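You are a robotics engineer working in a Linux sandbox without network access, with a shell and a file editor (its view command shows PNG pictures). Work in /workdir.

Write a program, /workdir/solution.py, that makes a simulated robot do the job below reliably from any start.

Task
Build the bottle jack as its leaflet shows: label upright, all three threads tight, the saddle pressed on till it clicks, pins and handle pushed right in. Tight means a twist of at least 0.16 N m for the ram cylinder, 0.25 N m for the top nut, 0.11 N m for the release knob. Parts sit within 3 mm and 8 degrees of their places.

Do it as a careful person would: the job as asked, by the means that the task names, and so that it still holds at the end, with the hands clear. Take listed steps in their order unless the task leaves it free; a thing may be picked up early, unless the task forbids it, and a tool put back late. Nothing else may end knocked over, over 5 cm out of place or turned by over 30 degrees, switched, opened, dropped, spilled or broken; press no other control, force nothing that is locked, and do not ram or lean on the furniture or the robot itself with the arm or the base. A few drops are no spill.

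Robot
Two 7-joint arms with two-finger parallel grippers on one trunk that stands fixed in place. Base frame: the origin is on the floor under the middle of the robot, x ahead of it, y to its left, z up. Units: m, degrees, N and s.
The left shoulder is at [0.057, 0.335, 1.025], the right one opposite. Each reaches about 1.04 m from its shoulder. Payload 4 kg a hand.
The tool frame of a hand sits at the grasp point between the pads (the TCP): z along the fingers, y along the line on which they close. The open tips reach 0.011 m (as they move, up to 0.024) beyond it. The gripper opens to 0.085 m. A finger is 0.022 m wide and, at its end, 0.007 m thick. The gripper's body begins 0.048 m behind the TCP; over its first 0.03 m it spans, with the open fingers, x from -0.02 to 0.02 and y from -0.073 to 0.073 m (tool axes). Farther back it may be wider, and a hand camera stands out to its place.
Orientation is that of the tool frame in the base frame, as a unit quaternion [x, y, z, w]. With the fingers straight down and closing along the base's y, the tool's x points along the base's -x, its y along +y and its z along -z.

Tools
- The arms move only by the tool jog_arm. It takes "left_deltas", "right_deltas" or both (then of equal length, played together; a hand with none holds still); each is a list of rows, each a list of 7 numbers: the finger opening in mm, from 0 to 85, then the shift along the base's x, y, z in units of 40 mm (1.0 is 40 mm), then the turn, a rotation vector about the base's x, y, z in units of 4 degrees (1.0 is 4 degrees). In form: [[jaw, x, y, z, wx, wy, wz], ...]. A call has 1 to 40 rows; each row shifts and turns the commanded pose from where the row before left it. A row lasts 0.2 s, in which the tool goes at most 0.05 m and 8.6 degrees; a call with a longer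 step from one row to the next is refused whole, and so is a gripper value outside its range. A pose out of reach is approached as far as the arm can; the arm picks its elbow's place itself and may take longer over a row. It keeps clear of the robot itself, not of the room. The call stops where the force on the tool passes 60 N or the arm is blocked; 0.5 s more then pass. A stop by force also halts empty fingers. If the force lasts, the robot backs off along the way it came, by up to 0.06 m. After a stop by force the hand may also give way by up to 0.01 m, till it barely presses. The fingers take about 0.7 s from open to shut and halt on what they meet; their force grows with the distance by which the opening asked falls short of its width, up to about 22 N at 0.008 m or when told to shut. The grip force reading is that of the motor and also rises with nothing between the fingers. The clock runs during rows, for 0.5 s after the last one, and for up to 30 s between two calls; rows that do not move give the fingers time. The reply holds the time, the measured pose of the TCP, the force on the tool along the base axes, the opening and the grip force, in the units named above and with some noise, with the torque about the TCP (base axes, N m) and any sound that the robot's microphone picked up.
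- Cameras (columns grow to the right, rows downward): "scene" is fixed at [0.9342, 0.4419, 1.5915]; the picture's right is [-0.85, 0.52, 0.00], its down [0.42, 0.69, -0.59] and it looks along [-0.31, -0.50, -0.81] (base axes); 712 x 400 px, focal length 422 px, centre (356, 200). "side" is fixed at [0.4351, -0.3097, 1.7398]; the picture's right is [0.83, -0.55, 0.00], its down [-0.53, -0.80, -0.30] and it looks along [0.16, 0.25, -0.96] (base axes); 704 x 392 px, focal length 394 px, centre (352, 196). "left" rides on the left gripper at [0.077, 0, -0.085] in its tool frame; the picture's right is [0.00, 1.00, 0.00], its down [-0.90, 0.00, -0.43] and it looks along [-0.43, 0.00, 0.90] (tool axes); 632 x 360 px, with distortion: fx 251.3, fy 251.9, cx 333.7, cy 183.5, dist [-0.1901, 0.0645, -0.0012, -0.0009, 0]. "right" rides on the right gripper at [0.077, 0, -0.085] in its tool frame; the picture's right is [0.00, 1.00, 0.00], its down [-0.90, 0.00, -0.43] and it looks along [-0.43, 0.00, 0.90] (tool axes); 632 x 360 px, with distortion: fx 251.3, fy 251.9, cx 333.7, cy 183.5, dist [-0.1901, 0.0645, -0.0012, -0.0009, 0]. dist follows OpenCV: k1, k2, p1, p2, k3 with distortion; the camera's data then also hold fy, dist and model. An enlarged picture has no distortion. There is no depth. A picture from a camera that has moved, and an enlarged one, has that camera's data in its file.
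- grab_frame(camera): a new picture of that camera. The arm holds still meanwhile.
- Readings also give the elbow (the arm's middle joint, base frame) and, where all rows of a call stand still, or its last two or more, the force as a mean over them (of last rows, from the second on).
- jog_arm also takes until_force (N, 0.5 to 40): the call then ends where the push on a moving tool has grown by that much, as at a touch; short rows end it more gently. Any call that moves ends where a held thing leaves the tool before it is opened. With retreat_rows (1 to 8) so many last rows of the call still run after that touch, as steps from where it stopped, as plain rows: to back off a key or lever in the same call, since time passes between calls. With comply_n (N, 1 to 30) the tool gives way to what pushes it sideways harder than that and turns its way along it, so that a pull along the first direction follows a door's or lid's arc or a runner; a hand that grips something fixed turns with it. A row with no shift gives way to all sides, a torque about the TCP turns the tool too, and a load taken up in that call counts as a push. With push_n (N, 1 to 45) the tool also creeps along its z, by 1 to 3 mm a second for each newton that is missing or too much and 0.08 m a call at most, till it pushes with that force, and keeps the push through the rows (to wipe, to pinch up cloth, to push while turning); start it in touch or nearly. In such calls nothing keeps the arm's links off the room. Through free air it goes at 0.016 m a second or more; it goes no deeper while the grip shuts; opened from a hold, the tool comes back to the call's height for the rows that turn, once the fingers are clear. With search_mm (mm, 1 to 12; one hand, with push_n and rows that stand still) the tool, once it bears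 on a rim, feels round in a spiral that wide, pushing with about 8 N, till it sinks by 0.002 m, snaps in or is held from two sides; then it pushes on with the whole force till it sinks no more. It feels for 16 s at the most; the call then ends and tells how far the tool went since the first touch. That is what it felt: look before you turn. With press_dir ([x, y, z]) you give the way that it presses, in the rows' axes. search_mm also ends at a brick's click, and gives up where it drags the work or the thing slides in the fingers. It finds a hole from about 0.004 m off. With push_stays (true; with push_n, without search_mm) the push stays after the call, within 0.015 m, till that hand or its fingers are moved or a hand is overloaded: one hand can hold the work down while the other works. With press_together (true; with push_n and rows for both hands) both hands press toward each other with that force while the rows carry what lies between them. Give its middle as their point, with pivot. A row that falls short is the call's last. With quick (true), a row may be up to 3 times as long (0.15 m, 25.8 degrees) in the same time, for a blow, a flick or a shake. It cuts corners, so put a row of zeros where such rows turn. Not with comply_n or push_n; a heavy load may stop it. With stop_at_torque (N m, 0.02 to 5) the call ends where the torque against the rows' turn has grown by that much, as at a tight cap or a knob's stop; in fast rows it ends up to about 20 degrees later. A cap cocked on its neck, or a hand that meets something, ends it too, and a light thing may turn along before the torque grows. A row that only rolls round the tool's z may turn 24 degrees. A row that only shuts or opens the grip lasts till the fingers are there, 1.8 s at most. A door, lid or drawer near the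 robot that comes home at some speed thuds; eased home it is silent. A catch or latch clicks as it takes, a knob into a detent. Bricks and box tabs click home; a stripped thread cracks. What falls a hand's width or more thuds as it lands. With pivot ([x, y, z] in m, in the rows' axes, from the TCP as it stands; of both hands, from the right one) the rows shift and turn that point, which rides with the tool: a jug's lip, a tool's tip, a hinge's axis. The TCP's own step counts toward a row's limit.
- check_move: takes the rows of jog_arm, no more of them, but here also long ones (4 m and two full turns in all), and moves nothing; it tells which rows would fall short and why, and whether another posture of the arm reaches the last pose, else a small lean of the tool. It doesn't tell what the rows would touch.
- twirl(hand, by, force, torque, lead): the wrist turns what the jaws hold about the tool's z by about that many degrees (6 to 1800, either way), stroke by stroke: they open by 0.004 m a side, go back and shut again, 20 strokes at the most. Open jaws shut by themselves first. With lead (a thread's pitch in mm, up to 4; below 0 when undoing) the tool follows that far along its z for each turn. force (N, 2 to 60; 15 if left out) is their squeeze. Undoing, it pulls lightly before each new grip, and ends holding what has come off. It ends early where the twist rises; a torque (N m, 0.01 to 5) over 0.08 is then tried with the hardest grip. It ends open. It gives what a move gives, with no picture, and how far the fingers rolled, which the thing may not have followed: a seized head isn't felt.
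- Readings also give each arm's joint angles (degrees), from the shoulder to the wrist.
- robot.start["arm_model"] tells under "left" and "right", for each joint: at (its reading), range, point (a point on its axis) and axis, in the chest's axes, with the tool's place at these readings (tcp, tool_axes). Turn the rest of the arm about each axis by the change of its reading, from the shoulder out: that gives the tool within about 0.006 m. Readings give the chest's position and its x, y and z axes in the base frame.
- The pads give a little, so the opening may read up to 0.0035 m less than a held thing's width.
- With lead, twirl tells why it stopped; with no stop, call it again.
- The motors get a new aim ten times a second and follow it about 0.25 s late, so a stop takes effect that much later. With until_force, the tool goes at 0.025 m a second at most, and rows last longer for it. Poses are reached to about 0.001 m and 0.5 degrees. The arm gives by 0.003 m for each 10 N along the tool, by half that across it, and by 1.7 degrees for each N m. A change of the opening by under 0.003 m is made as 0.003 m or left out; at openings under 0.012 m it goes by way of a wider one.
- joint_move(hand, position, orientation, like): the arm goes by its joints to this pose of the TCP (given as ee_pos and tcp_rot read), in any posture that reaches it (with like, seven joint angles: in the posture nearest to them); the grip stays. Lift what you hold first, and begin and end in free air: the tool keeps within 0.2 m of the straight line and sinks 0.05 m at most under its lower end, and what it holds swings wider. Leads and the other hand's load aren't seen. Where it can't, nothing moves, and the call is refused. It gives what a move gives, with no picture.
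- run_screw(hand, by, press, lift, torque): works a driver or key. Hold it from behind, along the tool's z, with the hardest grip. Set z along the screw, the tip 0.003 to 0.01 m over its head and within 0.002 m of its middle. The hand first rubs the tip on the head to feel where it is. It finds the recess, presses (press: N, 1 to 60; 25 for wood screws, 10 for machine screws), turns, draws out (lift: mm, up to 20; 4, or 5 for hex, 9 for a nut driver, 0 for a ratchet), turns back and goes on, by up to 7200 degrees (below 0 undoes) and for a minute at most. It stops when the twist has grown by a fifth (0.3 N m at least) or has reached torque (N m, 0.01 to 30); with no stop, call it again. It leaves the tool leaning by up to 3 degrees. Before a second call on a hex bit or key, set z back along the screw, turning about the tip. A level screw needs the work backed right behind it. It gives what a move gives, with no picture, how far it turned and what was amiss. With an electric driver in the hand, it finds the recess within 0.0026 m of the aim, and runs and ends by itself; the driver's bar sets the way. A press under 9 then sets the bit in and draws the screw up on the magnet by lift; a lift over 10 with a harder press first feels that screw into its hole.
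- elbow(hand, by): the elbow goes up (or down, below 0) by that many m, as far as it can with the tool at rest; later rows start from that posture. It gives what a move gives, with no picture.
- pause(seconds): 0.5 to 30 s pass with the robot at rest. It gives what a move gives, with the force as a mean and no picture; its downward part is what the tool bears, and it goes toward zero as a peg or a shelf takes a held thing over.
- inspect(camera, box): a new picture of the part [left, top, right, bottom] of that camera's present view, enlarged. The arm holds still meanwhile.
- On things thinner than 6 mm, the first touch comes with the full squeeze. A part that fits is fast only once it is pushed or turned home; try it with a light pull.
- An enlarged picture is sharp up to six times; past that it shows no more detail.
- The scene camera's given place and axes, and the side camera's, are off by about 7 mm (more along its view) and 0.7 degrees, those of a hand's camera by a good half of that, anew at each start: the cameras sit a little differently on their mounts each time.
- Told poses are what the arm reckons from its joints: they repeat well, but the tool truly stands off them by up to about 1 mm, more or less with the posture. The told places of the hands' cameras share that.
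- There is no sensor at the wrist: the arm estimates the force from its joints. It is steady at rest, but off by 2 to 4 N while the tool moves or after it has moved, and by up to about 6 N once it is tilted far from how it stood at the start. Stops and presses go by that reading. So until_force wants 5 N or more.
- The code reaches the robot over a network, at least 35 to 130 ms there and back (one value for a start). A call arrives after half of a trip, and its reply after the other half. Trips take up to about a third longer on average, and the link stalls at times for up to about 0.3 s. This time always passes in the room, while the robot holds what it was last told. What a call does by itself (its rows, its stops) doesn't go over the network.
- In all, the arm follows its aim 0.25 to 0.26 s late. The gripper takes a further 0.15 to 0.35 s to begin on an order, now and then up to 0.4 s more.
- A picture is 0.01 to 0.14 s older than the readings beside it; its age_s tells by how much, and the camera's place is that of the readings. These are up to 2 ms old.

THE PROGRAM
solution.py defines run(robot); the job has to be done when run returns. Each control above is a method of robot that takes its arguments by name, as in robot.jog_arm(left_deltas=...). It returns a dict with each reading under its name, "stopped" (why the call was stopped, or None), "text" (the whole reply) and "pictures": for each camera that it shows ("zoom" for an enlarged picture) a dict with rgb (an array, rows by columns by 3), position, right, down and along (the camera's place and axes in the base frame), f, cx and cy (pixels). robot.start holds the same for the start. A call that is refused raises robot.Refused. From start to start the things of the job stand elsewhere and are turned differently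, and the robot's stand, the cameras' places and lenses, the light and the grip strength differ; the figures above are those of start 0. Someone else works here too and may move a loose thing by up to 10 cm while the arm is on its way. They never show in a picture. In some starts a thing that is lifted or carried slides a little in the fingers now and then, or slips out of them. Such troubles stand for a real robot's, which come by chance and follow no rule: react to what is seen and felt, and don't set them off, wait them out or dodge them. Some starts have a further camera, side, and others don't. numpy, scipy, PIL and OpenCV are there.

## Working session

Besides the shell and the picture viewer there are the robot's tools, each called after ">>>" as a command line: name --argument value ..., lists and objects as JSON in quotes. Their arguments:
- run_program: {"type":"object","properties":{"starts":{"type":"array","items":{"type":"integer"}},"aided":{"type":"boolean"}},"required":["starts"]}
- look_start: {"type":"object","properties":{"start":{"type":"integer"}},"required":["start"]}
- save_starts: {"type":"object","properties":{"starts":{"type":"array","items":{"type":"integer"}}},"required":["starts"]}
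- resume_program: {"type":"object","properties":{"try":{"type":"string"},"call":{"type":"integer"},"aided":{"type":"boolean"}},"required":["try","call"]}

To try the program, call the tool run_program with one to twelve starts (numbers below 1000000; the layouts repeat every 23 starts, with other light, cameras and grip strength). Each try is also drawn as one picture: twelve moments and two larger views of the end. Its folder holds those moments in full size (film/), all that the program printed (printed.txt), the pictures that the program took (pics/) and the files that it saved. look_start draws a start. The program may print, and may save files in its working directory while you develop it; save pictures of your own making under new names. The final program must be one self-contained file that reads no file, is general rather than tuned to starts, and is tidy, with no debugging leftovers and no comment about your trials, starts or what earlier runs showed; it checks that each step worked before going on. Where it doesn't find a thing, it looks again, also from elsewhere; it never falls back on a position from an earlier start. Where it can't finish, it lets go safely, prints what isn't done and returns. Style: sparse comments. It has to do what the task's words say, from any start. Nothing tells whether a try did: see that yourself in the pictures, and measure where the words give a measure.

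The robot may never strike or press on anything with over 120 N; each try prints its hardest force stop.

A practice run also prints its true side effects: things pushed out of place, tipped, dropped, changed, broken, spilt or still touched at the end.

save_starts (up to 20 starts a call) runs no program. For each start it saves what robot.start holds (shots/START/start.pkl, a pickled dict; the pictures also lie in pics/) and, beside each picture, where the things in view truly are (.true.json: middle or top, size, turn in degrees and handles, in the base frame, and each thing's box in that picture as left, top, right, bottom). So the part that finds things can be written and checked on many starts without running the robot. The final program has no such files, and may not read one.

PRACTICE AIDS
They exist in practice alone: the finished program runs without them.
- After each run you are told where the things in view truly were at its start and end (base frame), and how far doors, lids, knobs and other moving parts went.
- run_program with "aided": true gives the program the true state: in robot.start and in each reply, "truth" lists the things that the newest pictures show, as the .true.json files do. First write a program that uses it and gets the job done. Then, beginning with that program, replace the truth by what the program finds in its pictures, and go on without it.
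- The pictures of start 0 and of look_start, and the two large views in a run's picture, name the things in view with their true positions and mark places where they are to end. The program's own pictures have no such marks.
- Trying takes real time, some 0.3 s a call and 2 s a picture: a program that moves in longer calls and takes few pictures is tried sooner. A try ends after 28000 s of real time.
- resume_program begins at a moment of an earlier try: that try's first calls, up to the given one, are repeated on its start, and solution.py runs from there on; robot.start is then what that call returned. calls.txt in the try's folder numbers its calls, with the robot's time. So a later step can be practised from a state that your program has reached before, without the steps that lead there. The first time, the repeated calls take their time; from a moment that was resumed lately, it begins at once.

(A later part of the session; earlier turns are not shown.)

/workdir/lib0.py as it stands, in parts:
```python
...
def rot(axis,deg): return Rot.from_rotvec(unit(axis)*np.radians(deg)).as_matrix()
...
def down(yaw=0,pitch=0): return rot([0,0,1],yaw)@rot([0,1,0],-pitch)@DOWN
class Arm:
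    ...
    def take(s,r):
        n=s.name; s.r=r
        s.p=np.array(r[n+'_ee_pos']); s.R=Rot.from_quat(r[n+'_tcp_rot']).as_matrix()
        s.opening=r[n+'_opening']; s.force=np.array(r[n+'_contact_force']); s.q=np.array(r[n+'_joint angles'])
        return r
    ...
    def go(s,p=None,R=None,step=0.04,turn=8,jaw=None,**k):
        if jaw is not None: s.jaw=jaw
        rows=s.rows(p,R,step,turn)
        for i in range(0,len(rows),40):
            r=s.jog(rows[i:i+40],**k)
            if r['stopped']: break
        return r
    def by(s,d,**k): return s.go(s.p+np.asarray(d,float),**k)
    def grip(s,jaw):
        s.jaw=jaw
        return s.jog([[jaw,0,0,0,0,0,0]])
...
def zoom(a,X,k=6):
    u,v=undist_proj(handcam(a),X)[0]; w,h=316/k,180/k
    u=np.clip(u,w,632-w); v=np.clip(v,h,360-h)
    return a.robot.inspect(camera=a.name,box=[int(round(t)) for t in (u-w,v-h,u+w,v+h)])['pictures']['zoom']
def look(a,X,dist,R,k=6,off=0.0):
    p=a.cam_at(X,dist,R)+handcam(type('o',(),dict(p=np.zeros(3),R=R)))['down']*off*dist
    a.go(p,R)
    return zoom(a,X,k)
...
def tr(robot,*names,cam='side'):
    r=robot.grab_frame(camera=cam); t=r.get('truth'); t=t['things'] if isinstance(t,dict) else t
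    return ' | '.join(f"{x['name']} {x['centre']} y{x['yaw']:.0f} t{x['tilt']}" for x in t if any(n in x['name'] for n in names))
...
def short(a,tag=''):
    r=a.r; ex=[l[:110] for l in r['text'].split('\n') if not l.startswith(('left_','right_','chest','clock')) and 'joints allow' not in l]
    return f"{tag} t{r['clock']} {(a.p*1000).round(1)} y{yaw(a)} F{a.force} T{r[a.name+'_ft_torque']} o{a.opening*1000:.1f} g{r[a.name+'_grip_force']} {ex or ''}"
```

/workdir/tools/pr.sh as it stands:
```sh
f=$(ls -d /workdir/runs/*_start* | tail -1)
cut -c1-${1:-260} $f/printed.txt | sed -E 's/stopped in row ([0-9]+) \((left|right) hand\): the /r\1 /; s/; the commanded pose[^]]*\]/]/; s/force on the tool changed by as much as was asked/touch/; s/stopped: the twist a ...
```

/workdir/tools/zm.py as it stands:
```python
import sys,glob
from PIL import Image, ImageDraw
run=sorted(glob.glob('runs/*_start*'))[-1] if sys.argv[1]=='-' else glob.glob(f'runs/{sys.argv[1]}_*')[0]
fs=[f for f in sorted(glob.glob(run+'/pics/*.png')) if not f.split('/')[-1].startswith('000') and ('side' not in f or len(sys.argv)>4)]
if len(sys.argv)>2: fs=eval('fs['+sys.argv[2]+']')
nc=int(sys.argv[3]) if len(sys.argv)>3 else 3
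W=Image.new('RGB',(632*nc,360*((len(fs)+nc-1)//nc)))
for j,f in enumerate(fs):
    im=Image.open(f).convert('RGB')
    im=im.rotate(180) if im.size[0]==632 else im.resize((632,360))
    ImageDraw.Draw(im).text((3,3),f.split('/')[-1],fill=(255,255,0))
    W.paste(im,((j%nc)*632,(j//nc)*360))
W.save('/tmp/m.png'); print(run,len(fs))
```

```bash
cd /workdir; cat > /tmp/e.py <<'E'
def run(robot):
    A=Arm(robot,'right'); L=Arm(robot,'left'); L.jaw=64
    c=np.array([0.542,0.254,0.769])
    def z():
        t=tr(robot,'wiper'); return t[11:]
    def p(): return np.array(eval(z().split(']')[0]+']'))
    def og(): return f" o{L.opening*1000:.1f} g{L.r['left_grip_force']} "
    L.go([0.530,0.159,0.84],down(0)); L.go([0.530,0.159,0.780],step=0.01); s='pedestal'
    for ask in (55.2,54.4,53.5,50):
        L.grip(62); L.grip(ask); s+=f' {ask}'+og()
    print(s); L.grip(62); L.by([0,0,0.05])
    L.go([c[0],c[1],0.81],down(0),jaw=42); L.go([c[0],c[1],0.7834],step=0.01); L.grip(32.7); L.by([0,0,0.03],step=0.004); print(og(),z())
    L.go([0.45,0.2,0.82]); L.go([0.45,0.2,0.768],step=0.01); L.grip(42); L.by([0,0,0.06]); print(z())
    L.go([c[0],c[1],0.83]); L.go([c[0],c[1],0.7834],step=0.01); s='pedestal'
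    for ask in (32.6,31.8,31,28):
        L.grip(42); L.grip(ask); s+=f' {ask}'+og()
    print(s); L.grip(42); L.by([0,0,0.05])
    for ask in (32.6,32,31.4,30.6,29.5,28,26):
        q=p(); L.go([q[0],q[1],0.83]); L.go([q[0],q[1],0.7634],step=0.01)
        L.grip(ask); s=f"{ask}"+og()+z(); zoom(L,L.p-[0,0,.02],5)
        L.by([0,0,0.02],step=0.004); s+=f" | up"+og()+f"z{L.p[2]:.4f} "+z()
        L.by([0,0,0.03],step=0.03); L.by([0,0,-0.03],step=0.03)
        s+=' | '+z(); L.go([q[0],q[1],0.767],step=0.005); L.grip(42); print(s)
E
cat lib0.py /tmp/e.py > solution.py
```

```text
(no output)
```

>>> resume_program --try "runs/027_start14" --call 203 --aided true

```text
start 14: the program ran to its end; ended at 734 s after 125 calls; force stops 0; side effects: none; picture: runs/030_start14/film.png
truly, at the start (base frame, m): tank o-ring middle [0.53, 0.159, 0.769], turned -90.0 degrees; oil tank middle [0.697, 0.04, 0.79], turned -44.0 degrees; jack ram middle [0.63, 0.255, 0.82], turned -90.0 degrees; wiper ring middle [0.542, 0.254, 0.769], turned -90.0 degrees; pump plunger middle [0.575, -0.228, 0.786], turned -92.0 degrees; pump lever middle [0.395, 0.041, 0.753], turned 146.0 degrees; clevis pin middle [0.453, -0.227, 0.775], turned -92.0 degrees; clevis pin middle [0.451, -0.285, 0.775], turned -92.0 degrees; jack handle middle [0.532, -0.357, 0.778], turned -2.0 degrees; ram cylinder middle [0.706, -0.113, 0.756], turned -48.0 degrees; top nut middle [0.47, -0.123, 0.753], turned -128.0 degrees; jack saddle middle [0.635, -0.23, 0.758], turned -92.0 degrees; release knob middle [0.62, -0.142, 0.753], turned 12.0 degrees; jack parts board middle [0.622, 0.203, 0.755], turned -90.0 degrees; jack parts board middle [0.534, -0.292, 0.759], turned -92.0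 degrees; jack base middle [0.589, -0.04, 0.788], turned -90.0 degrees
truly, at the end (base frame, m): oil tank middle [0.599, -0.005, 0.813], turned -91.0 degrees; jack ram middle [0.598, -0.006, 0.83], turned -91.0 degrees; wiper ring middle [0.45, 0.201, 0.742], turned -90.0 degrees; pump plunger middle [0.575, -0.228, 0.786], turned -92.0 degrees; pump lever middle [0.395, 0.041, 0.753], turned 146.0 degrees; clevis pin middle [0.453, -0.227, 0.775], turned -92.0 degrees; clevis pin middle [0.451, -0.285, 0.775], turned -92.0 degrees; jack handle middle [0.532, -0.357, 0.778], turned -2.0 degrees; top nut middle [0.599, -0.006, 0.876], turned 176.0 degrees; jack saddle middle [0.635, -0.23, 0.758], turned -92.0 degrees; release knob middle [0.555, -0.049, 0.771], turned 69.0 degrees; jack parts board middle [0.622, 0.203, 0.755], turned -90.0 degrees; o-ring carton middle [0.459, 0.426, 0.75], turned -4.0 degrees; paste tin middle [0.559, 0.426, 0.749], turned -90.0 degrees; jack base middle [0.588, -0.04, 0.788], turned -91.0 degrees; gland bush middle [0.649, 0.426, 0.75], turned -90.0 degrees
truly, parts that move: seal kit box inner wall turns from 90 (shut) to 0 (open) degrees: -0 at the start, -0 to -0 on the way, -0 at the end
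pedestal 55.2 o55.7 g0.0  54.4 o54.3 g0.1  53.5 o53.5 g0.1  50 o53.5 g16.9 
 o33.3 g0.3  [0.543, 0.254, 0.8] y-90 t0
[0.45, 0.2, 0.742] y-90 t0
pedestal 32.6 o32.5 g0.1  31.8 o32.5 g0.0  31 o31.1 g0.0  28 o30.8 g17.2 
32.6 o32.8 g1.4 [0.45, 0.2, 0.742] y-90 t0 | up o32.5 g0.1 z0.7837 [0.451, 0.2, 0.742] y-90 t0 | [0.451, 0.2, 0.742] y-90 t0
32 o32.8 g0.3 [0.451, 0.2, 0.742] y-90 t0 | up o32.5 g0.1 z0.7836 [0.451, 0.2, 0.742] y-90 t0 | [0.451, 0.2, 0.742] y-90 t0
31.4 o31.6 g0.7 [0.451, 0.2, 0.742] y-90 t0 | up o31.6 g0.0 z0.7833 [0.451, 0.2, 0.742] y-90 t0 | [0.451, 0.2, 0.742] y-90 t0
30.6 o30.8 g0.4 [0.451, 0.201, 0.742] y-90 t0 | up o30.5 g0.1 z0.7836 [0.45, 0.201, 0.742] y-90 t0 | [0.45, 0.201, 0.742] y-90 t0
29.5 o30.0 g1.3 [0.45, 0.201, 0.742] y-90 t0 | up o29.7 g0.1 z0.7824 [0.45, 0.201, 0.742] y-90 t0 | [0.45, 0.201, 0.742] y-90 t0
28 o28.8 g1.1 [0.45, 0.201, 0.742] y-90 t0 | up o28.3 g0.1 z0.7825 [0.45, 0.201, 0.742] y-90 t0 | [0.45, 0.201, 0.742] y-90 t0
26 o26.9 g1.1 [0.45, 0.201, 0.742] y-90 t0 | up o26.3 g0.0 z0.7830 [0.45, 0.201, 0.742] y-90 t0 | [0.45, 0.201, 0.742] y-90 t0
```

```bash
cd /workdir; python3 tools/zm.py - :
```

```text
runs/030_start14 7
```

View /tmp/m.png

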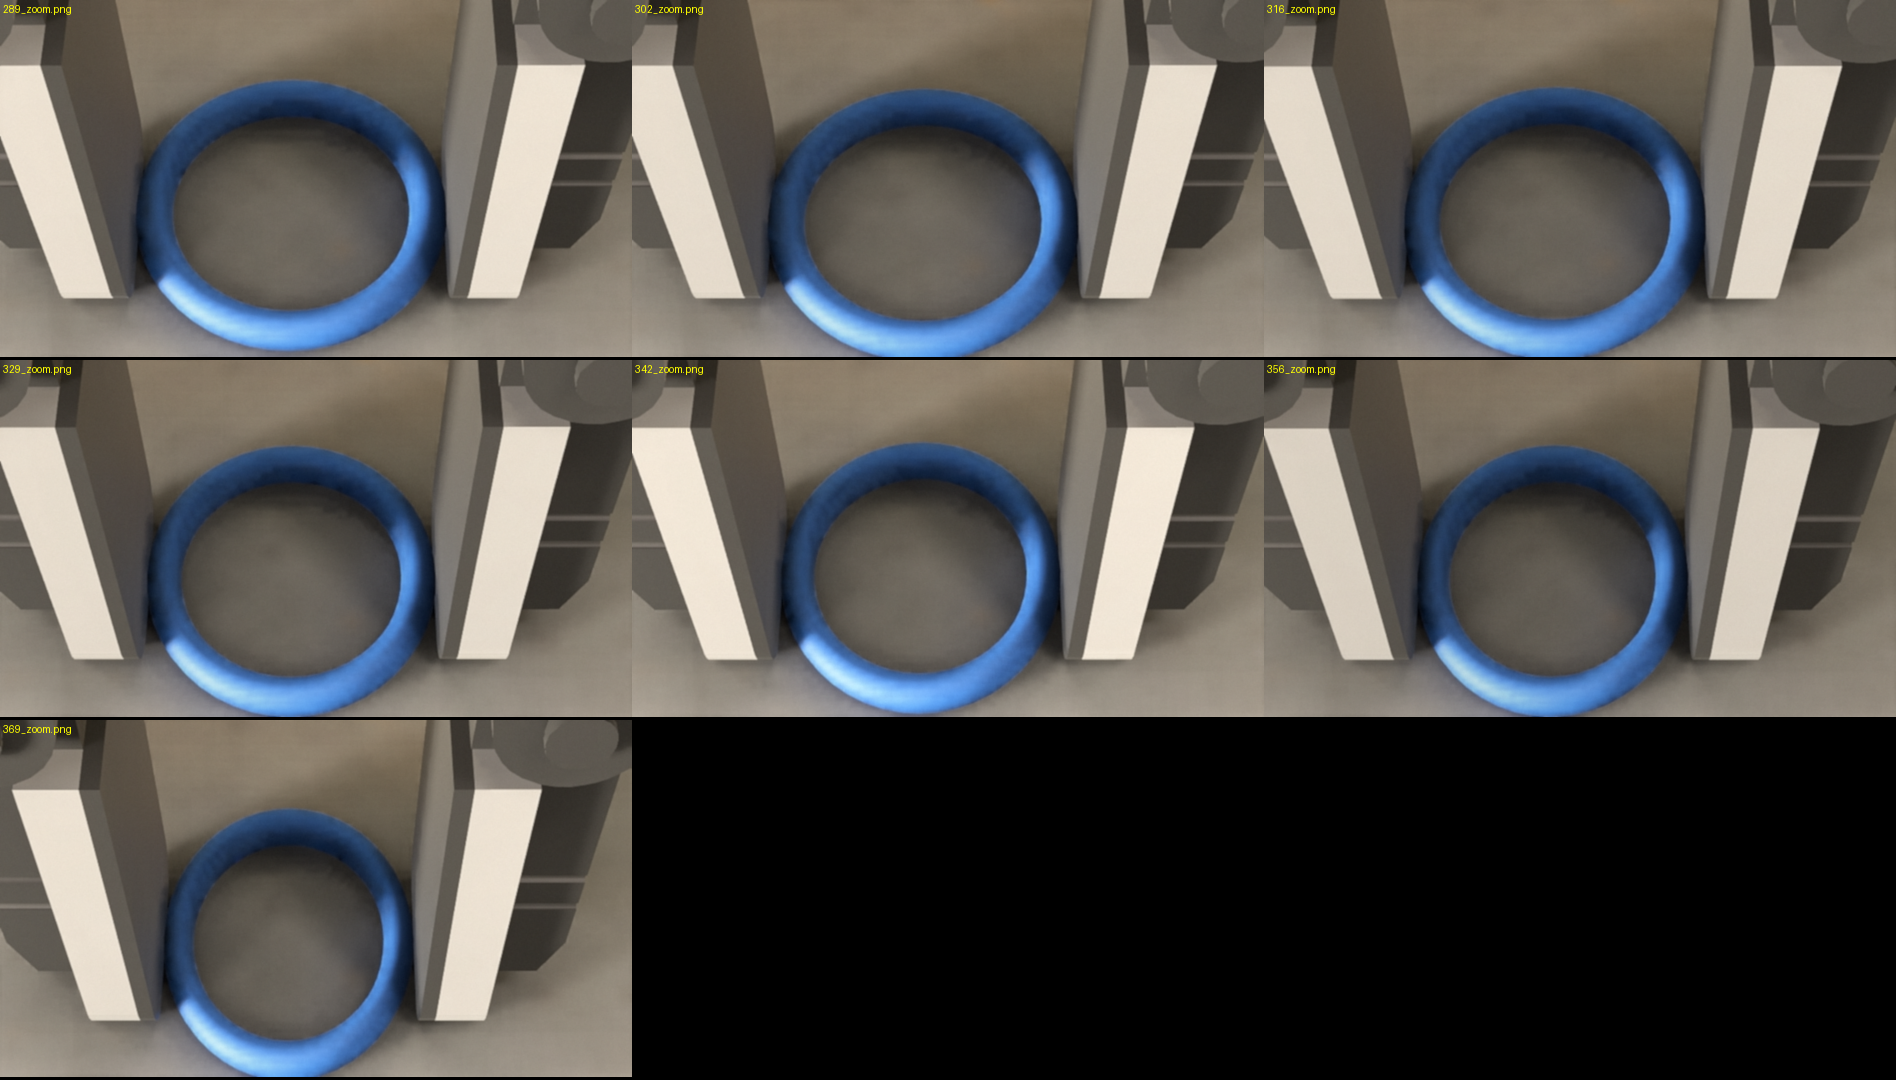

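```bash
cd /workdir; grep -n "" runs/030_start14/calls.txt | sed -n 232,246p | tr '\n' ';';  cat > /tmp/e.py <<'E'
def run(robot):
    A=Arm(robot,'right'); L=Arm(robot,'left'); L.jaw=42
    def z():
        t=tr(robot,'wiper'); return t[11:]
    def p(): return np.array(eval(z().split(']')[0]+']'))
    def og(): return f" o{L.opening*1000:.1f} g{L.r['left_grip_force']} "
    def test(s,q):
        s+=og()+f"z{L.p[2]:.4f} F{L.force[2]}"; z0=L.p[2]
        L.by([0,0,0.02],step=0.004); s+=f" | up"+og()+z()
        L.by([0,0,0.03],step=0.03); L.by([0,0,-0.03],step=0.03)
        s+=' | '+z(); L.go([L.p[0],L.p[1],z0+0.003],step=0.005); L.grip(L.opening*1000+8); L.by([0,0,.03]); print(s)
    for dz,asks in ((0.5,[31]),(1.0,[31]),(0.5,[27]),(0,[24,28]),(0.6,[24,28]),(0.6,[28,31.5]),(0.5,[18]),(0.5,[0])):
        q=p(); L.go([q[0],q[1],0.80],down(0),jaw=42); L.go([q[0],q[1],0.74+dz/1000+(np.sqrt(57.5**2-(min(asks)/2-5.7)**2)-33)/1000],step=0.005)
        for a in asks: L.grip(a)
        L.take(robot.pause(seconds=2))
        test(f"{dz} {asks}",q)
    for dz in (0.5,1):
        q=p(); L.go([q[0],q[1]+0.0125,0.80],down(0),jaw=17.5); L.go([q[0],q[1]+0.0125,0.7645+dz/1000],step=0.005,until_force=6)
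        L.grip(0); zoom(L,L.p-[0,0,.02],5); test('wall',q)
E
cat lib0.py /tmp/e.py > solution.py
```

```text
232:232 646.3 s jog_arm;233:233 647.6 s jog_arm;234:234 648.8 s jog_arm;235:235 650.2 s jog_arm;236:236 651.5 s jog_arm;237:237 652.5 s jog_arm;238:238 652.6 s grab_frame;239:239 653.8 s jog_arm;240:240 655.9 s jog_arm;241:241 657.3 s jog_arm;242:242 657.4 s grab_frame;243:243 657.6 s inspect;244:244 659.4 s jog_arm;245:245 659.5 s grab_frame;246:246 660.5 s jog_arm;
```

>>> resume_program --try "runs/030_start14" --call 237 --aided true

```text
start 14: the program ran to its end; ended at 805 s after 133 calls; force stops 0; side effects: bj wiper is still touched; picture: runs/031_start14/film.png
truly, at the start (base frame, m): tank o-ring middle [0.53, 0.159, 0.769], turned -90.0 degrees; oil tank middle [0.697, 0.04, 0.79], turned -44.0 degrees; jack ram middle [0.63, 0.255, 0.82], turned -90.0 degrees; wiper ring middle [0.542, 0.254, 0.769], turned -90.0 degrees; pump plunger middle [0.575, -0.228, 0.786], turned -92.0 degrees; pump lever middle [0.395, 0.041, 0.753], turned 146.0 degrees; clevis pin middle [0.453, -0.227, 0.775], turned -92.0 degrees; clevis pin middle [0.451, -0.285, 0.775], turned -92.0 degrees; jack handle middle [0.532, -0.357, 0.778], turned -2.0 degrees; ram cylinder middle [0.706, -0.113, 0.756], turned -48.0 degrees; top nut middle [0.47, -0.123, 0.753], turned -128.0 degrees; jack saddle middle [0.635, -0.23, 0.758], turned -92.0 degrees; release knob middle [0.62, -0.142, 0.753], turned 12.0 degrees; jack parts board middle [0.622, 0.203, 0.755], turned -90.0 degrees; jack parts board middle [0.534, -0.292, 0.759], turned -92.0 degrees; jack base middle [0.589, -0.04, 0.788], turned -90.0 degrees
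truly, at the end (base frame, m): oil tank middle [0.599, -0.005, 0.813], turned -91.0 degrees; jack ram middle [0.598, -0.006, 0.83], turned -91.0 degrees; wiper ring middle [0.449, 0.191, 0.776], turned -93.0 degrees; pump plunger middle [0.575, -0.228, 0.786], turned -92.0 degrees; pump lever middle [0.395, 0.041, 0.753], turned 146.0 degrees; clevis pin middle [0.453, -0.227, 0.775], turned -92.0 degrees; clevis pin middle [0.451, -0.285, 0.775], turned -92.0 degrees; jack handle middle [0.532, -0.357, 0.778], turned -2.0 degrees; top nut middle [0.599, -0.006, 0.876], turned 176.0 degrees; jack saddle middle [0.635, -0.23, 0.758], turned -92.0 degrees; release knob middle [0.555, -0.049, 0.771], turned 69.0 degrees; jack parts board middle [0.622, 0.203, 0.755], turned -90.0 degrees; o-ring carton middle [0.459, 0.426, 0.75], turned -4.0 degrees; paste tin middle [0.559, 0.426, 0.749], turned -90.0 degrees; jack base middle [0.588, -0.04, 0.788], turned -91.0 degrees; gland bush middle [0.649, 0.426, 0.75], turned -90.0 degrees
truly, parts that move: seal kit box inner wall turns from 90 (shut) to 0 (open) degrees: -0 at the start, -0 to -0 on the way, -0 at the end
0.5 [31] o31.9 g0.7 z0.7635 F0.2 | up o31.6 g0.1 [0.45, 0.2, 0.742] y-90 t0 | [0.45, 0.2, 0.742] y-90 t0
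1.0 [31] o31.6 g0.8 z0.7652 F0.9 | up o31.6 g0.7 [0.45, 0.2, 0.761] y-90 t0 | [0.45, 0.2, 0.761] y-90 t0
0.5 [27] o26.9 g0.5 z0.7646 F1.8 | up o26.9 g0.1 [0.45, 0.199, 0.742] y-90 t0 | [0.45, 0.199, 0.742] y-90 t0
0 [24, 28] o28.0 g1.0 z0.7650 F1.0 | up o28.0 g0.0 [0.45, 0.199, 0.742] y-90 t0 | [0.45, 0.199, 0.742] y-90 t0
0.6 [24, 28] o28.0 g0.1 z0.7678 F-1.4 | up o28.0 g0.0 [0.45, 0.198, 0.742] y-91 t0 | [0.45, 0.198, 0.742] y-91 t0
0.6 [28, 31.5] o32.5 g0.7 z0.7645 F-0.9 | up o32.5 g0.8 [0.449, 0.198, 0.761] y-91 t0 | [0.45, 0.198, 0.761] y-91 t0
0.5 [18] o18.5 g0.1 z0.7679 F6.4 | up o18.5 g0.1 [0.45, 0.197, 0.742] y-91 t0 | [0.45, 0.197, 0.742] y-91 t0
0.5 [0] o0.0 g27.9 z0.7670 F6.1 | up o0.0 g28.1 [0.45, 0.199, 0.742] y-91 t0 | [0.45, 0.199, 0.742] y-91 t0
wall o9.5 g34.3 z0.7649 F1.1 | up o9.5 g34.0 [0.45, 0.2, 0.762] y-93 t1 | [0.449, 0.2, 0.762] y-94 t1
wall o9.5 g34.8 z0.7658 F0.7 | up o9.5 g34.8 [0.448, 0.196, 0.763] y-93 t2 | [0.449, 0.196, 0.763] y-93 t2
```

```bash
cd /workdir; cat > /tmp/e.py <<'E'
def run(robot):
    A=Arm(robot,'right'); L=Arm(robot,'left'); L.jaw=42
    O=np.array([0.5985,-0.0058,0.74]); c=np.array([0.542,0.254,0.769])
    def z(): return tr(robot,'wiper')[11:]
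    def p(): return np.array(eval(z().split(']')[0]+']'))
    for k in range(3):
        L.go([c[0],c[1],0.81],down(0),jaw=42); L.go([c[0],c[1],0.7834],step=0.01); L.grip(32.7); L.by([0,0,0.03],step=0.004)
        if p()[2]>0.78: break
    L.by([0,0,0.13]); L.go([O[0],O[1],0.935]); print(short(L,'over'),z()); zoom(L,O+[0,0,.165],4)
    d=O-p(); L.by([d[0],d[1],0]); L.go([L.p[0],L.p[1],0.905],step=0.002,until_force=6); print(short(L,'down'),z()); zoom(L,O+[0,0,.155],4)
    L.grip(38); print(short(L,'open'),z()); zoom(L,O+[0,0,.155],4)
    L.by([0,0,0.05]); zoom(L,O+[0,0,.155],5)
    L.by([0,0,0.05]); L.go([0.45,0.3,1.05],down(0))
    C=np.array([0.635,-0.230,0.758])
    for k in range(3):
        A.grip(50); A.go(C+[0,0,0.10],down(0)); A.go([C[0],C[1],0.758+0.0015+0.023],step=0.02,until_force=8)
        A.grip(0); print(short(A,'grip'),tr(robot,'saddle'))
        A.by([0,0,0.03],step=0.01); A.by([0,0,0.14]); print(short(A,'up'),tr(robot,'saddle'))
        if A.opening>0.03: break
    A.go(O+[0,0,0.165+0.010+0.0245+0.006]); print(short(A,'over'),tr(robot,'saddle')); zoom(A,O+[0,0,.17],4)
    A.by([0,0,-0.025],step=0.002,until_force=8); print(short(A,'down'),tr(robot,'saddle')); zoom(A,O+[0,0,.17],4)
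    A.grip(50); print(short(A,'open'),tr(robot,'saddle')); A.by([0,0,0.025]); zoom(A,O+[0,0,.17],4); A.grip(10)
    for f in (10,20,30,40):
        A.by([0,0,-0.03],step=0.002,until_force=f); print(short(A,f),tr(robot,'saddle','wiper','jack ram')); 
        if 'click' in A.r['text']: break
        A.by([0,0,0.01])
    A.by([0,0,0.03]); zoom(A,O+[0,0,.17],4)
E
cat lib0.py /tmp/e.py > solution.py
```

```text
(no output)
```

>>> resume_program --try "runs/027_start14" --call 203 --aided true

```text
start 14: the program ran to its end; ended at 674 s after 54 calls; force stops 0; side effects: none; picture: runs/032_start14/film.png
truly, at the start (base frame, m): tank o-ring middle [0.53, 0.159, 0.769], turned -90.0 degrees; oil tank middle [0.697, 0.04, 0.79], turned -44.0 degrees; jack ram middle [0.63, 0.255, 0.82], turned -90.0 degrees; wiper ring middle [0.542, 0.254, 0.769], turned -90.0 degrees; pump plunger middle [0.575, -0.228, 0.786], turned -92.0 degrees; pump lever middle [0.395, 0.041, 0.753], turned 146.0 degrees; clevis pin middle [0.453, -0.227, 0.775], turned -92.0 degrees; clevis pin middle [0.451, -0.285, 0.775], turned -92.0 degrees; jack handle middle [0.532, -0.357, 0.778], turned -2.0 degrees; ram cylinder middle [0.706, -0.113, 0.756], turned -48.0 degrees; top nut middle [0.47, -0.123, 0.753], turned -128.0 degrees; jack saddle middle [0.635, -0.23, 0.758], turned -92.0 degrees; release knob middle [0.62, -0.142, 0.753], turned 12.0 degrees; jack parts board middle [0.622, 0.203, 0.755], turned -90.0 degrees; jack parts board middle [0.534, -0.292, 0.759], turned -92.0 degrees; jack base middle [0.589, -0.04, 0.788], turned -90.0 degrees
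truly, at the end (base frame, m): oil tank middle [0.599, -0.005, 0.813], turned -91.0 degrees; jack ram middle [0.599, -0.006, 0.83], turned -91.0 degrees; wiper ring middle [0.599, -0.006, 0.887], turned -90.0 degrees; pump plunger middle [0.575, -0.228, 0.786], turned -92.0 degrees; pump lever middle [0.395, 0.041, 0.753], turned 146.0 degrees; clevis pin middle [0.453, -0.227, 0.775], turned -92.0 degrees; clevis pin middle [0.451, -0.285, 0.775], turned -92.0 degrees; jack handle middle [0.532, -0.357, 0.778], turned -2.0 degrees; top nut middle [0.599, -0.006, 0.876], turned 176.0 degrees; jack saddle middle [0.599, -0.006, 0.905], turned -92.0 degrees; release knob middle [0.555, -0.049, 0.771], turned 69.0 degrees; jack base middle [0.588, -0.04, 0.788], turned -91.0 degrees; jack parts board middle [0.622, 0.203, 0.755], turned -90.0 degrees; o-ring carton middle [0.459, 0.426, 0.75], turned -4.0 degrees; paste tin middle [0.559, 0.426, 0.749], turned -90.0 degrees; bottle jack leaflet middle [0.897, -0.107, 0.873], turned -88.0 degrees
truly, parts that move: seal kit box inner wall turns from 90 (shut) to 0 (open) degrees: -0 at the start, -0 to -0 on the way, -0 at the end
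over t619.6 [599.5  -5.4 934.7] y0.5 F[-0.9  1.3 -0.2] T[-0.31, 0.03, 0.08] o32.8 g0.5  [0.599, -0.006, 0.918] y-90 t0
down t624.5 [598.9  -5.  912.1] y0.3 F[-0.1  0.7  2.1] T[-0.35, 0.13, 0.11] o33.6 g2.4 ['stopped in row 15 (left hand): the force on the tool changed by as much as was asked; the commanded pose now l'] [0.599, -0.005, 0.896] y-90 t0
open t626.0 [598.9  -5.2 912.1] y0.3 F[0.2 0.4 1.4] T[-0.38, 0.13, 0.1] o38.1 g0.1  [0.599, -0.006, 0.887] y-90 t0
grip t641.6 [ 634.7 -230.   782.3] y0.0 F[-1.4 -0.2  3.5] T[-0.12, -0.12, 0.11] o36.1 g34.2  jack saddle [0.635, -0.23, 0.758] y-92 t0
up t644.6 [ 634.1 -229.7  952. ] y0.0 F[-0.5  0.1 -3.1] T[0.05, -0.27, -0.11] o36.1 g34.3  jack saddle [0.634, -0.229, 0.927] y-92 t0
over t646.6 [599.8  -6.  944.5] y-0.1 F[ 0.3  1.1 -1.5] T[-0.3, 0.1, -0.34] o36.1 g34.9  jack saddle [0.599, -0.006, 0.92] y-92 t0
down t649.9 [599.5  -5.7 930.8] y-0.0 F[ 1.2 -0.2  0.7] T[-0.09, 0.31, -0.17] o36.1 g34.7 ['stopped in row 12 (right hand): the force on the tool changed by as much as was asked; the commanded pose now '] jack saddle [0.599, -0.005, 0.906] y-92 t0
open t651.4 [599.5  -5.8 930.7] y-0.0 F[ 1.7  0.2 -0.4] T[-0.09, 0.25, -0.18] o49.6 g0.1  jack saddle [0.599, -0.006, 0.906] y-92 t0
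10 t657.2 [600.1  -5.9 940.5] y-0.1 F[-0.3 -0.7  0. ] T[0.11, -0.05, 0.03] o9.5 g0.2 ['stopped in row 14 (right hand): the force on the tool changed by as much as was asked; the commanded pose now '] jack ram [0.598, -0.006, 0.83] y-91 t0 | wiper ring [0.599, -0.006, 0.887] y-90 t0 | jack saddle [0.599, -0.006, 0.906] y-92 t0
20 t661.9 [599.8  -6.  939.4] y-0.2 F[-0.3  0.1 -0.9] T[-0.2, 0.08, -0.07] o9.5 g0.1 ['heard: snap', 'stopped in row 15 (right hand): the force on the tool changed by as much as was asked; the commanded pose now '] jack ram [0.598, -0.006, 0.83] y-91 t0 | wiper ring [0.599, -0.006, 0.887] y-90 t0 | jack saddle [0.598, -0.006, 0.905] y-92 t0
30 t666.6 [600.   -5.1 939.1] y-0.3 F[-2.7 -1.8 26.5] T[-0.26, 0.18, 0.07] o9.5 g0.2  jack ram [0.599, -0.006, 0.83] y-91 t0 | wiper ring [0.599, -0.006, 0.887] y-90 t0 | jack saddle [0.599, -0.006, 0.905] y-92 t0
40 t671.8 [600.2  -5.6 939.2] y-0.3 F[-1.3 -0.3  2.4] T[-0.24, -0.35, 0.02] o9.5 g0.0 ['stopped in row 16 (right hand): the force on the tool changed by as much as was asked; the commanded pose now '] jack ram [0.599, -0.006, 0.831] y-91 t0 | wiper ring [0.599, -0.006, 0.887] y-90 t0 | jack saddle [0.599, -0.005, 0.905] y-92 t0
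```

```bash
cd /workdir; sh tools/pr.sh 280 | head -6 ; python3 tools/zm.py - : ; tail -1 runs/032_start14/calls.txt
```

```text
over t619.6 [599.5  -5.4 934.7] y0.5 F[-0.9  1.3 -0.2] T[-0.31, 0.03, 0.08] o32.8 g0.5  [0.599, -0.006, 0.918] y-90 t0
down t624.5 [598.9  -5.  912.1] y0.3 F[-0.1  0.7  2.1] T[-0.35, 0.13, 0.11] o33.6 g2.4 ['r15 touch] [0.599, -0.005, 0.896] y-90 t0
open t626.0 [598.9  -5.2 912.1] y0.3 F[0.2 0.4 1.4] T[-0.38, 0.13, 0.1] o38.1 g0.1  [0.599, -0.006, 0.887] y-90 t0
grip t641.6 [ 634.7 -230.   782.3] y0.0 F[-1.4 -0.2  3.5] T[-0.12, -0.12, 0.11] o36.1 g34.2  jack saddle [0.635, -0.23, 0.758] y-92 t0
up t644.6 [ 634.1 -229.7  952. ] y0.0 F[-0.5  0.1 -3.1] T[0.05, -0.27, -0.11] o36.1 g34.3  jack saddle [0.634, -0.229, 0.927] y-92 t0
over t646.6 [599.8  -6.  944.5] y-0.1 F[ 0.3  1.1 -1.5] T[-0.3, 0.1, -0.34] o36.1 g34.9  jack saddle [0.599, -0.006, 0.92] y-92 t0
runs/032_start14 8
257 673.7 s inspect
```

View /tmp/m.png

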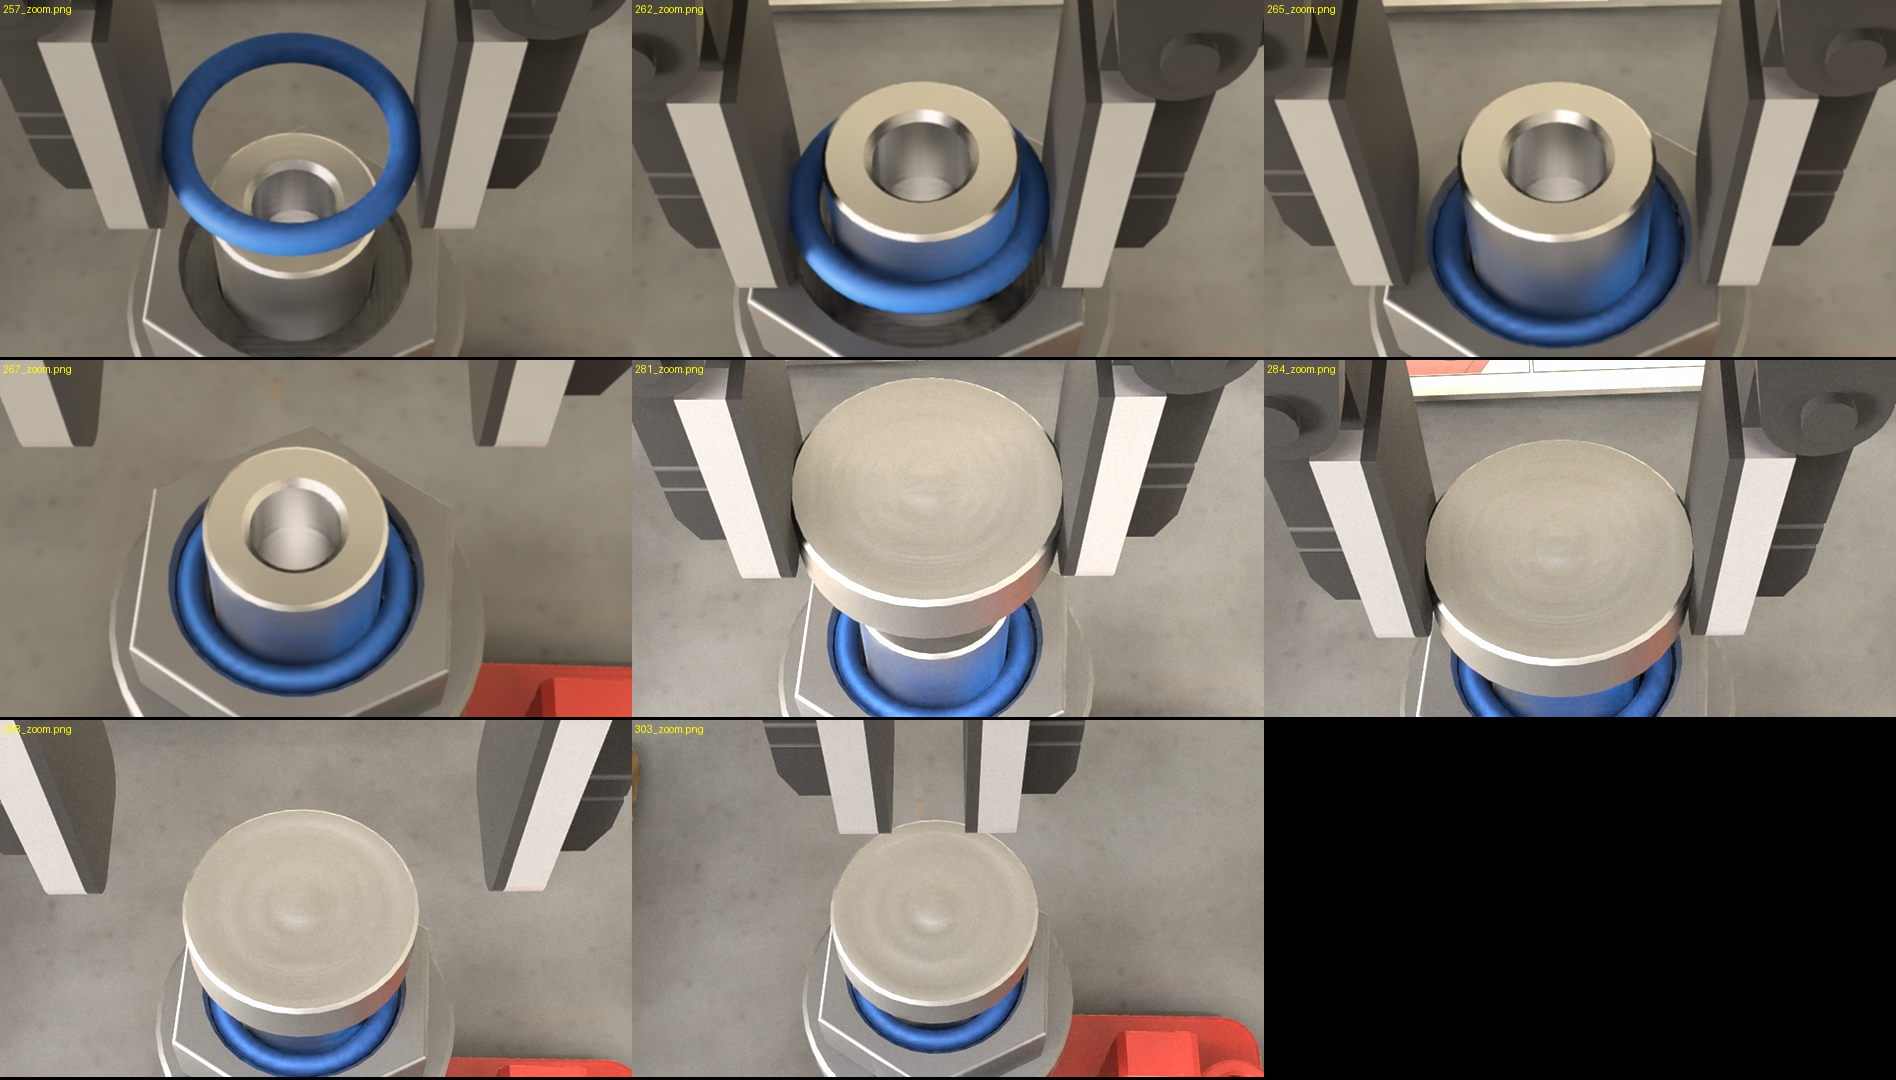

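```bash
cd /workdir; cat > /tmp/e.py <<'E'
def run(robot):
    A=Arm(robot,'right'); L=Arm(robot,'left')
    O=np.array([0.5985,-0.0058,0.74]); B=rot([0,0,1],-0.7)
    def P(x,y,z): return O+B@np.array([x,y,z])/1000
    def p(n): return np.array(eval('['+tr(robot,n).split('[')[1].split(']')[0]+']'))
    A.by([0,0,0.03]); C=np.array([0.575,-0.228,0.746]); R=down(-92)
    A.grip(30); A.go(C+[0,0,0.2],R); A.go(C+[0,0,0.062+0.0245],step=0.02,until_force=8)
    A.grip(0); print(short(A,'grip'),tr(robot,'plunger'))
    A.by([0,0,0.03],step=0.01); A.by([0,0,0.1]); A.go(P(0,-84,56+86.5+8),down(-90.7)); print(short(A,'over'),tr(robot,'plunger')); zoom(A,P(0,-84,60),4)
    d=P(0,-84,0)-p('plunger'); A.by([d[0],d[1],0])
    A.by([0,0,-0.06],step=0.003,until_force=8); print(short(A,'down'),tr(robot,'plunger')); zoom(A,P(0,-84,80),4)
    if A.p[2]>0.85: return
    A.grip(24); print(short(A,'open'),tr(robot,'plunger')); A.by([0,0,0.16])
    C=np.array([0.395,0.041,0.74]); a=rot([0,0,1],146)@[1,0,0]; R=down(146-180)
    A.grip(36); A.go([0.45,0,1.0]); A.go(C+[0,0,0.2]+a*0.0,R); A.go(C+[0,0,0.008+0.0243]-a*0.003,step=0.02,until_force=8); zoom(A,C,3)
    A.grip(0); print(short(A,'grip'),tr(robot,'lever'))
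    A.by([0,0,0.03],step=0.01); A.by([0,0,0.2]); A.go(P(0,-84,250),down(-150));  A.go(P(0,-84,250),down(-270.7)); A.go(P(0,-84,96+32.3+8)); print(short(A,'over'),tr(robot,'lever')); zoom(A,P(0,-84,96),3)
    d=P(0,-87,0)-p('lever'); A.by([d[0],d[1],0])
    A.by([0,0,-0.04],step=0.003,until_force=8); print(short(A,'down'),tr(robot,'lever','plunger')); zoom(A,P(0,-84,90),3)
    A.grip(36); print(short(A,'open'),tr(robot,'lever')); A.by([0,0,0.16]); print(tr(robot,'lever','plunger','base'))
    A.go([0.5,-0.1,1.0],down(-180)); A.go(A.p,down(-90));A.go(A.p,down(0,0)); look(A,P(0,-75,85),0.2,down(0,45),5); 
E
cat lib0.py /tmp/e.py > solution.py
```

```text
(no output)
```

>>> resume_program --try "runs/032_start14" --call 256 --aided true

```text
start 14: the program ran to its end; ended at 693 s after 16 calls; force stops 0; side effects: bj plunger is still touched; picture: runs/033_start14/film.png
truly, at the start (base frame, m): tank o-ring middle [0.53, 0.159, 0.769], turned -90.0 degrees; oil tank middle [0.697, 0.04, 0.79], turned -44.0 degrees; jack ram middle [0.63, 0.255, 0.82], turned -90.0 degrees; wiper ring middle [0.542, 0.254, 0.769], turned -90.0 degrees; pump plunger middle [0.575, -0.228, 0.786], turned -92.0 degrees; pump lever middle [0.395, 0.041, 0.753], turned 146.0 degrees; clevis pin middle [0.453, -0.227, 0.775], turned -92.0 degrees; clevis pin middle [0.451, -0.285, 0.775], turned -92.0 degrees; jack handle middle [0.532, -0.357, 0.778], turned -2.0 degrees; ram cylinder middle [0.706, -0.113, 0.756], turned -48.0 degrees; top nut middle [0.47, -0.123, 0.753], turned -128.0 degrees; jack saddle middle [0.635, -0.23, 0.758], turned -92.0 degrees; release knob middle [0.62, -0.142, 0.753], turned 12.0 degrees; jack parts board middle [0.622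, 0.203, 0.755], turned -90.0 degrees; jack parts board middle [0.534, -0.292, 0.759], turned -92.0 degrees; jack base middle [0.589, -0.04, 0.788], turned -90.0 degrees
truly, at the end (base frame, m): oil tank middle [0.599, -0.005, 0.813], turned -91.0 degrees; jack ram middle [0.599, -0.006, 0.83], turned -91.0 degrees; wiper ring middle [0.599, -0.006, 0.887], turned -90.0 degrees; pump plunger middle [0.597, -0.09, 0.834], turned -91.0 degrees; pump lever middle [0.395, 0.041, 0.753], turned 146.0 degrees; clevis pin middle [0.453, -0.227, 0.775], turned -92.0 degrees; clevis pin middle [0.451, -0.285, 0.775], turned -92.0 degrees; jack handle middle [0.532, -0.357, 0.778], turned -2.0 degrees; top nut middle [0.599, -0.006, 0.876], turned 176.0 degrees; jack saddle middle [0.599, -0.006, 0.905], turned -92.0 degrees; release knob middle [0.555, -0.049, 0.771], turned 69.0 degrees; jack base middle [0.588, -0.04, 0.788], turned -91.0 degrees; jack parts board middle [0.534, -0.292, 0.759], turned -92.0 degrees; bottle jack leaflet middle [0.897, -0.107, 0.873], turned -88.0 degrees; jack parts board middle [0.622, 0.203, 0.755], turned -90.0 degrees; o-ring carton middle [0.459, 0.426, 0.75], turned -4.0 degrees
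truly, parts that move: seal kit box inner wall turns from 90 (shut) to 0 (open) degrees: -0 at the start, -0 to -0 on the way, -0 at the end
grip t685.1 [ 575.3 -227.9  832. ] y-92.5 F[ 1.7  0.  -0.6] T[0.02, 0.22, 0.04] o12.0 g34.7  pump plunger [0.575, -0.228, 0.786] y-92 t0
over t689.3 [598.2 -90.6 890.3] y-90.6 F[ 0.8  1.3 -1.8] T[-0.18, 0.0, -0.03] o12.0 g35.1  pump plunger [0.597, -0.089, 0.844] y-91 t0
down t692.5 [597.4 -90.2 880. ] y-90.6 F[-0.3  0.1 -2. ] T[-0.04, 0.05, -0.23] o12.0 g34.8 ['stopped in row 7 (right hand): the force on the tool changed by as much as was asked; the commanded pose now l'] pump plunger [0.597, -0.09, 0.834] y-91 t0
```

```bash
cd /workdir; python3 tools/zm.py - : ; tail -1 runs/033_start14/calls.txt
```

```text
runs/033_start14 2
272 692.8 s inspect
```

View /tmp/m.png

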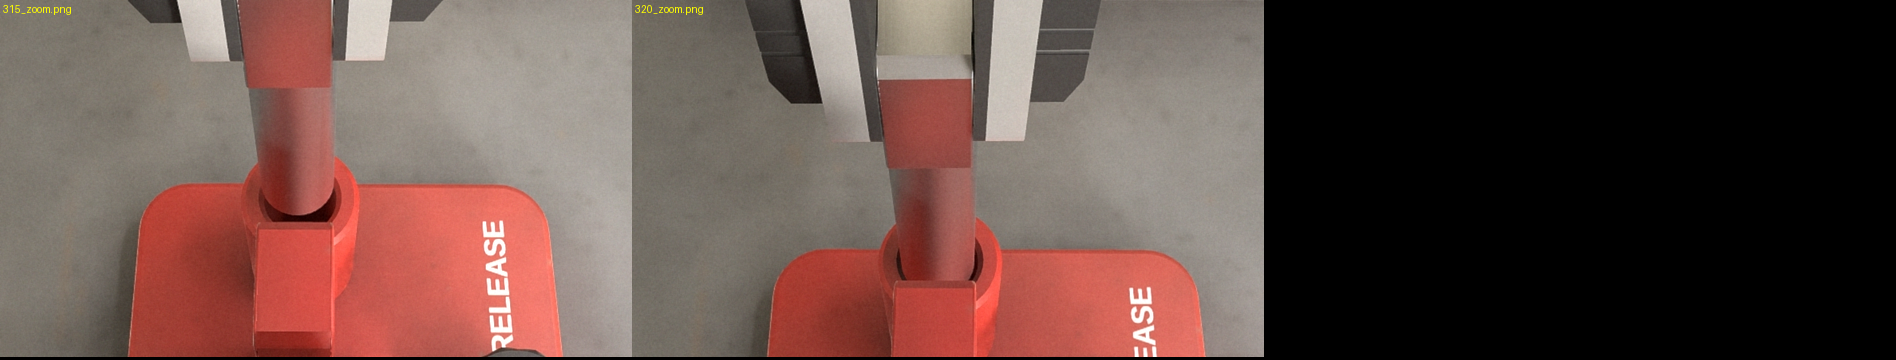

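```bash
cd /workdir; cat > /tmp/e.py <<'E'
def run(robot):
    A=Arm(robot,'right'); L=Arm(robot,'left'); A.jaw=0
    for f in (8,8,12,16,25):
        A.by([0,0,-0.012],step=0.002,until_force=f); print(short(A,f),tr(robot,'plunger'))
        if A.p[2]<0.86: break
E
cat lib0.py /tmp/e.py > solution.py
```

```text
(no output)
```

>>> resume_program --try "runs/033_start14" --call 272 --aided true

```text
start 14: the program ran to its end; ended at 697 s after 4 calls; force stops 0; side effects: bj plunger is still touched; picture: runs/034_start14/film.png
truly, at the start (base frame, m): tank o-ring middle [0.53, 0.159, 0.769], turned -90.0 degrees; oil tank middle [0.697, 0.04, 0.79], turned -44.0 degrees; jack ram middle [0.63, 0.255, 0.82], turned -90.0 degrees; wiper ring middle [0.542, 0.254, 0.769], turned -90.0 degrees; pump plunger middle [0.575, -0.228, 0.786], turned -92.0 degrees; pump lever middle [0.395, 0.041, 0.753], turned 146.0 degrees; clevis pin middle [0.453, -0.227, 0.775], turned -92.0 degrees; clevis pin middle [0.451, -0.285, 0.775], turned -92.0 degrees; jack handle middle [0.532, -0.357, 0.778], turned -2.0 degrees; ram cylinder middle [0.706, -0.113, 0.756], turned -48.0 degrees; top nut middle [0.47, -0.123, 0.753], turned -128.0 degrees; jack saddle middle [0.635, -0.23, 0.758], turned -92.0 degrees; release knob middle [0.62, -0.142, 0.753], turned 12.0 degrees; jack parts board middle [0.622, 0.203, 0.755], turned -90.0 degrees; jack parts board middle [0.534, -0.292, 0.759], turned -92.0 degrees; jack base middle [0.589, -0.04, 0.788], turned -90.0 degrees
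truly, at the end (base frame, m): oil tank middle [0.599, -0.005, 0.813], turned -91.0 degrees; jack ram middle [0.599, -0.006, 0.83], turned -91.0 degrees; wiper ring middle [0.599, -0.006, 0.887], turned -90.0 degrees; pump plunger middle [0.597, -0.09, 0.81], turned -91.0 degrees; pump lever middle [0.395, 0.041, 0.753], turned 146.0 degrees; clevis pin middle [0.453, -0.227, 0.775], turned -92.0 degrees; clevis pin middle [0.451, -0.285, 0.775], turned -92.0 degrees; jack handle middle [0.532, -0.357, 0.778], turned -2.0 degrees; top nut middle [0.599, -0.006, 0.876], turned 176.0 degrees; jack saddle middle [0.599, -0.006, 0.905], turned -92.0 degrees; release knob middle [0.555, -0.049, 0.771], turned 69.0 degrees; jack base middle [0.588, -0.04, 0.788], turned -91.0 degrees; jack parts board middle [0.534, -0.292, 0.759], turned -92.0 degrees; bottle jack leaflet middle [0.897, -0.107, 0.873], turned -88.0 degrees; jack parts board middle [0.622, 0.203, 0.755], turned -90.0 degrees; o-ring carton middle [0.459, 0.426, 0.75], turned -4.0 degrees
8 t694.8 [597.7 -90.4 868.8] y-90.6 F[-1.9  1.1 -1.5] T[-0.06, 0.19, -0.03] o12.0 g34.5  pump plunger [0.597, -0.09, 0.822] y-91 t1
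8 t697.0 [597.7 -90.1 856.2] y-90.6 F[-2.3  0.5  0.5] T[0.16, 0.11, 0.01] o12.0 g34.7  pump plunger [0.597, -0.09, 0.81] y-91 t1
```

```bash
cd /workdir; cat > /tmp/e.py <<'E'
def run(robot):
    A=Arm(robot,'right'); L=Arm(robot,'left')
    O=np.array([0.5985,-0.0058,0.74]); B=rot([0,0,1],-0.7)
    def P(x,y,z): return O+B@np.array([x,y,z])/1000
    def p(n): return np.array(eval('['+tr(robot,n).split('[')[1].split(']')[0]+']'))
    def push(z,step=0.003):
        for k in range(3):
            A.go([A.p[0],A.p[1],z-0.004],step=step,until_force=8)
            if A.p[2]<z+0.002: return True
    A.by([0,0,0.03]); C=np.array([0.575,-0.228,0.746]); R=down(-92)
    A.grip(30); A.go(C+[0,0,0.2],R); A.go(C+[0,0,0.062+0.0245],step=0.02,until_force=8)
    A.grip(0); print(short(A,'grip'),tr(robot,'plunger'))
    A.by([0,0,0.03],step=0.01); A.by([0,0,0.1]); A.go(A.p,down(-180)); A.go(A.p,down(-270.7)); A.go(P(0,-84,56+86.5+8)); zoom(A,P(0,-84,60),4)
    d=P(0,-84,0)-p('plunger'); A.by([d[0],d[1],0])
    ok=push(0.8425); print(short(A,'down'),tr(robot,'plunger')); zoom(A,P(0,-84,80),4)
    if not ok: return
    A.grip(24); print(short(A,'open'),tr(robot,'plunger')); A.by([0,0,0.16])
    C=np.array([0.395,0.041,0.74]); a=rot([0,0,1],146)@[1,0,0]; R=down(146-180)
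    A.grip(36); A.go([0.45,-0.1,1.0],down(-150)); A.go([0.45,0,1.0],R); A.go(C+[0,0,0.2]+a*0.0,R); A.go(C+[0,0,0.008+0.0243]-a*0.003,step=0.02,until_force=8); zoom(A,C,3)
    A.grip(0); print(short(A,'grip'),tr(robot,'lever'))
    A.by([0,0,0.03],step=0.01); A.by([0,0,0.2]); A.go(P(0,-84,250),down(-150));  A.go(P(0,-84,250),down(-270.7)); A.go(P(0,-84,96+32.3+8)); print(short(A,'over'),tr(robot,'lever')); zoom(A,P(0,-84,96),3)
    d=P(0,-87,0)-p('lever'); A.by([d[0],d[1],0])
    ok=push(0.8463); print(short(A,'down'),tr(robot,'lever','plunger')); zoom(A,P(0,-84,90),3)
    if not ok: return
    A.grip(36); print(short(A,'open'),tr(robot,'lever')); A.by([0,0,0.16]); print(tr(robot,'lever','plunger','base'))
    A.go([0.5,-0.1,1.0],down(-180)); A.go(A.p,down(-90));A.go(A.p,down(0,0)); look(A,P(0,-75,85),0.2,down(0,45),5); 
E
cat lib0.py /tmp/e.py > solution.py
```

```text
(no output)
```

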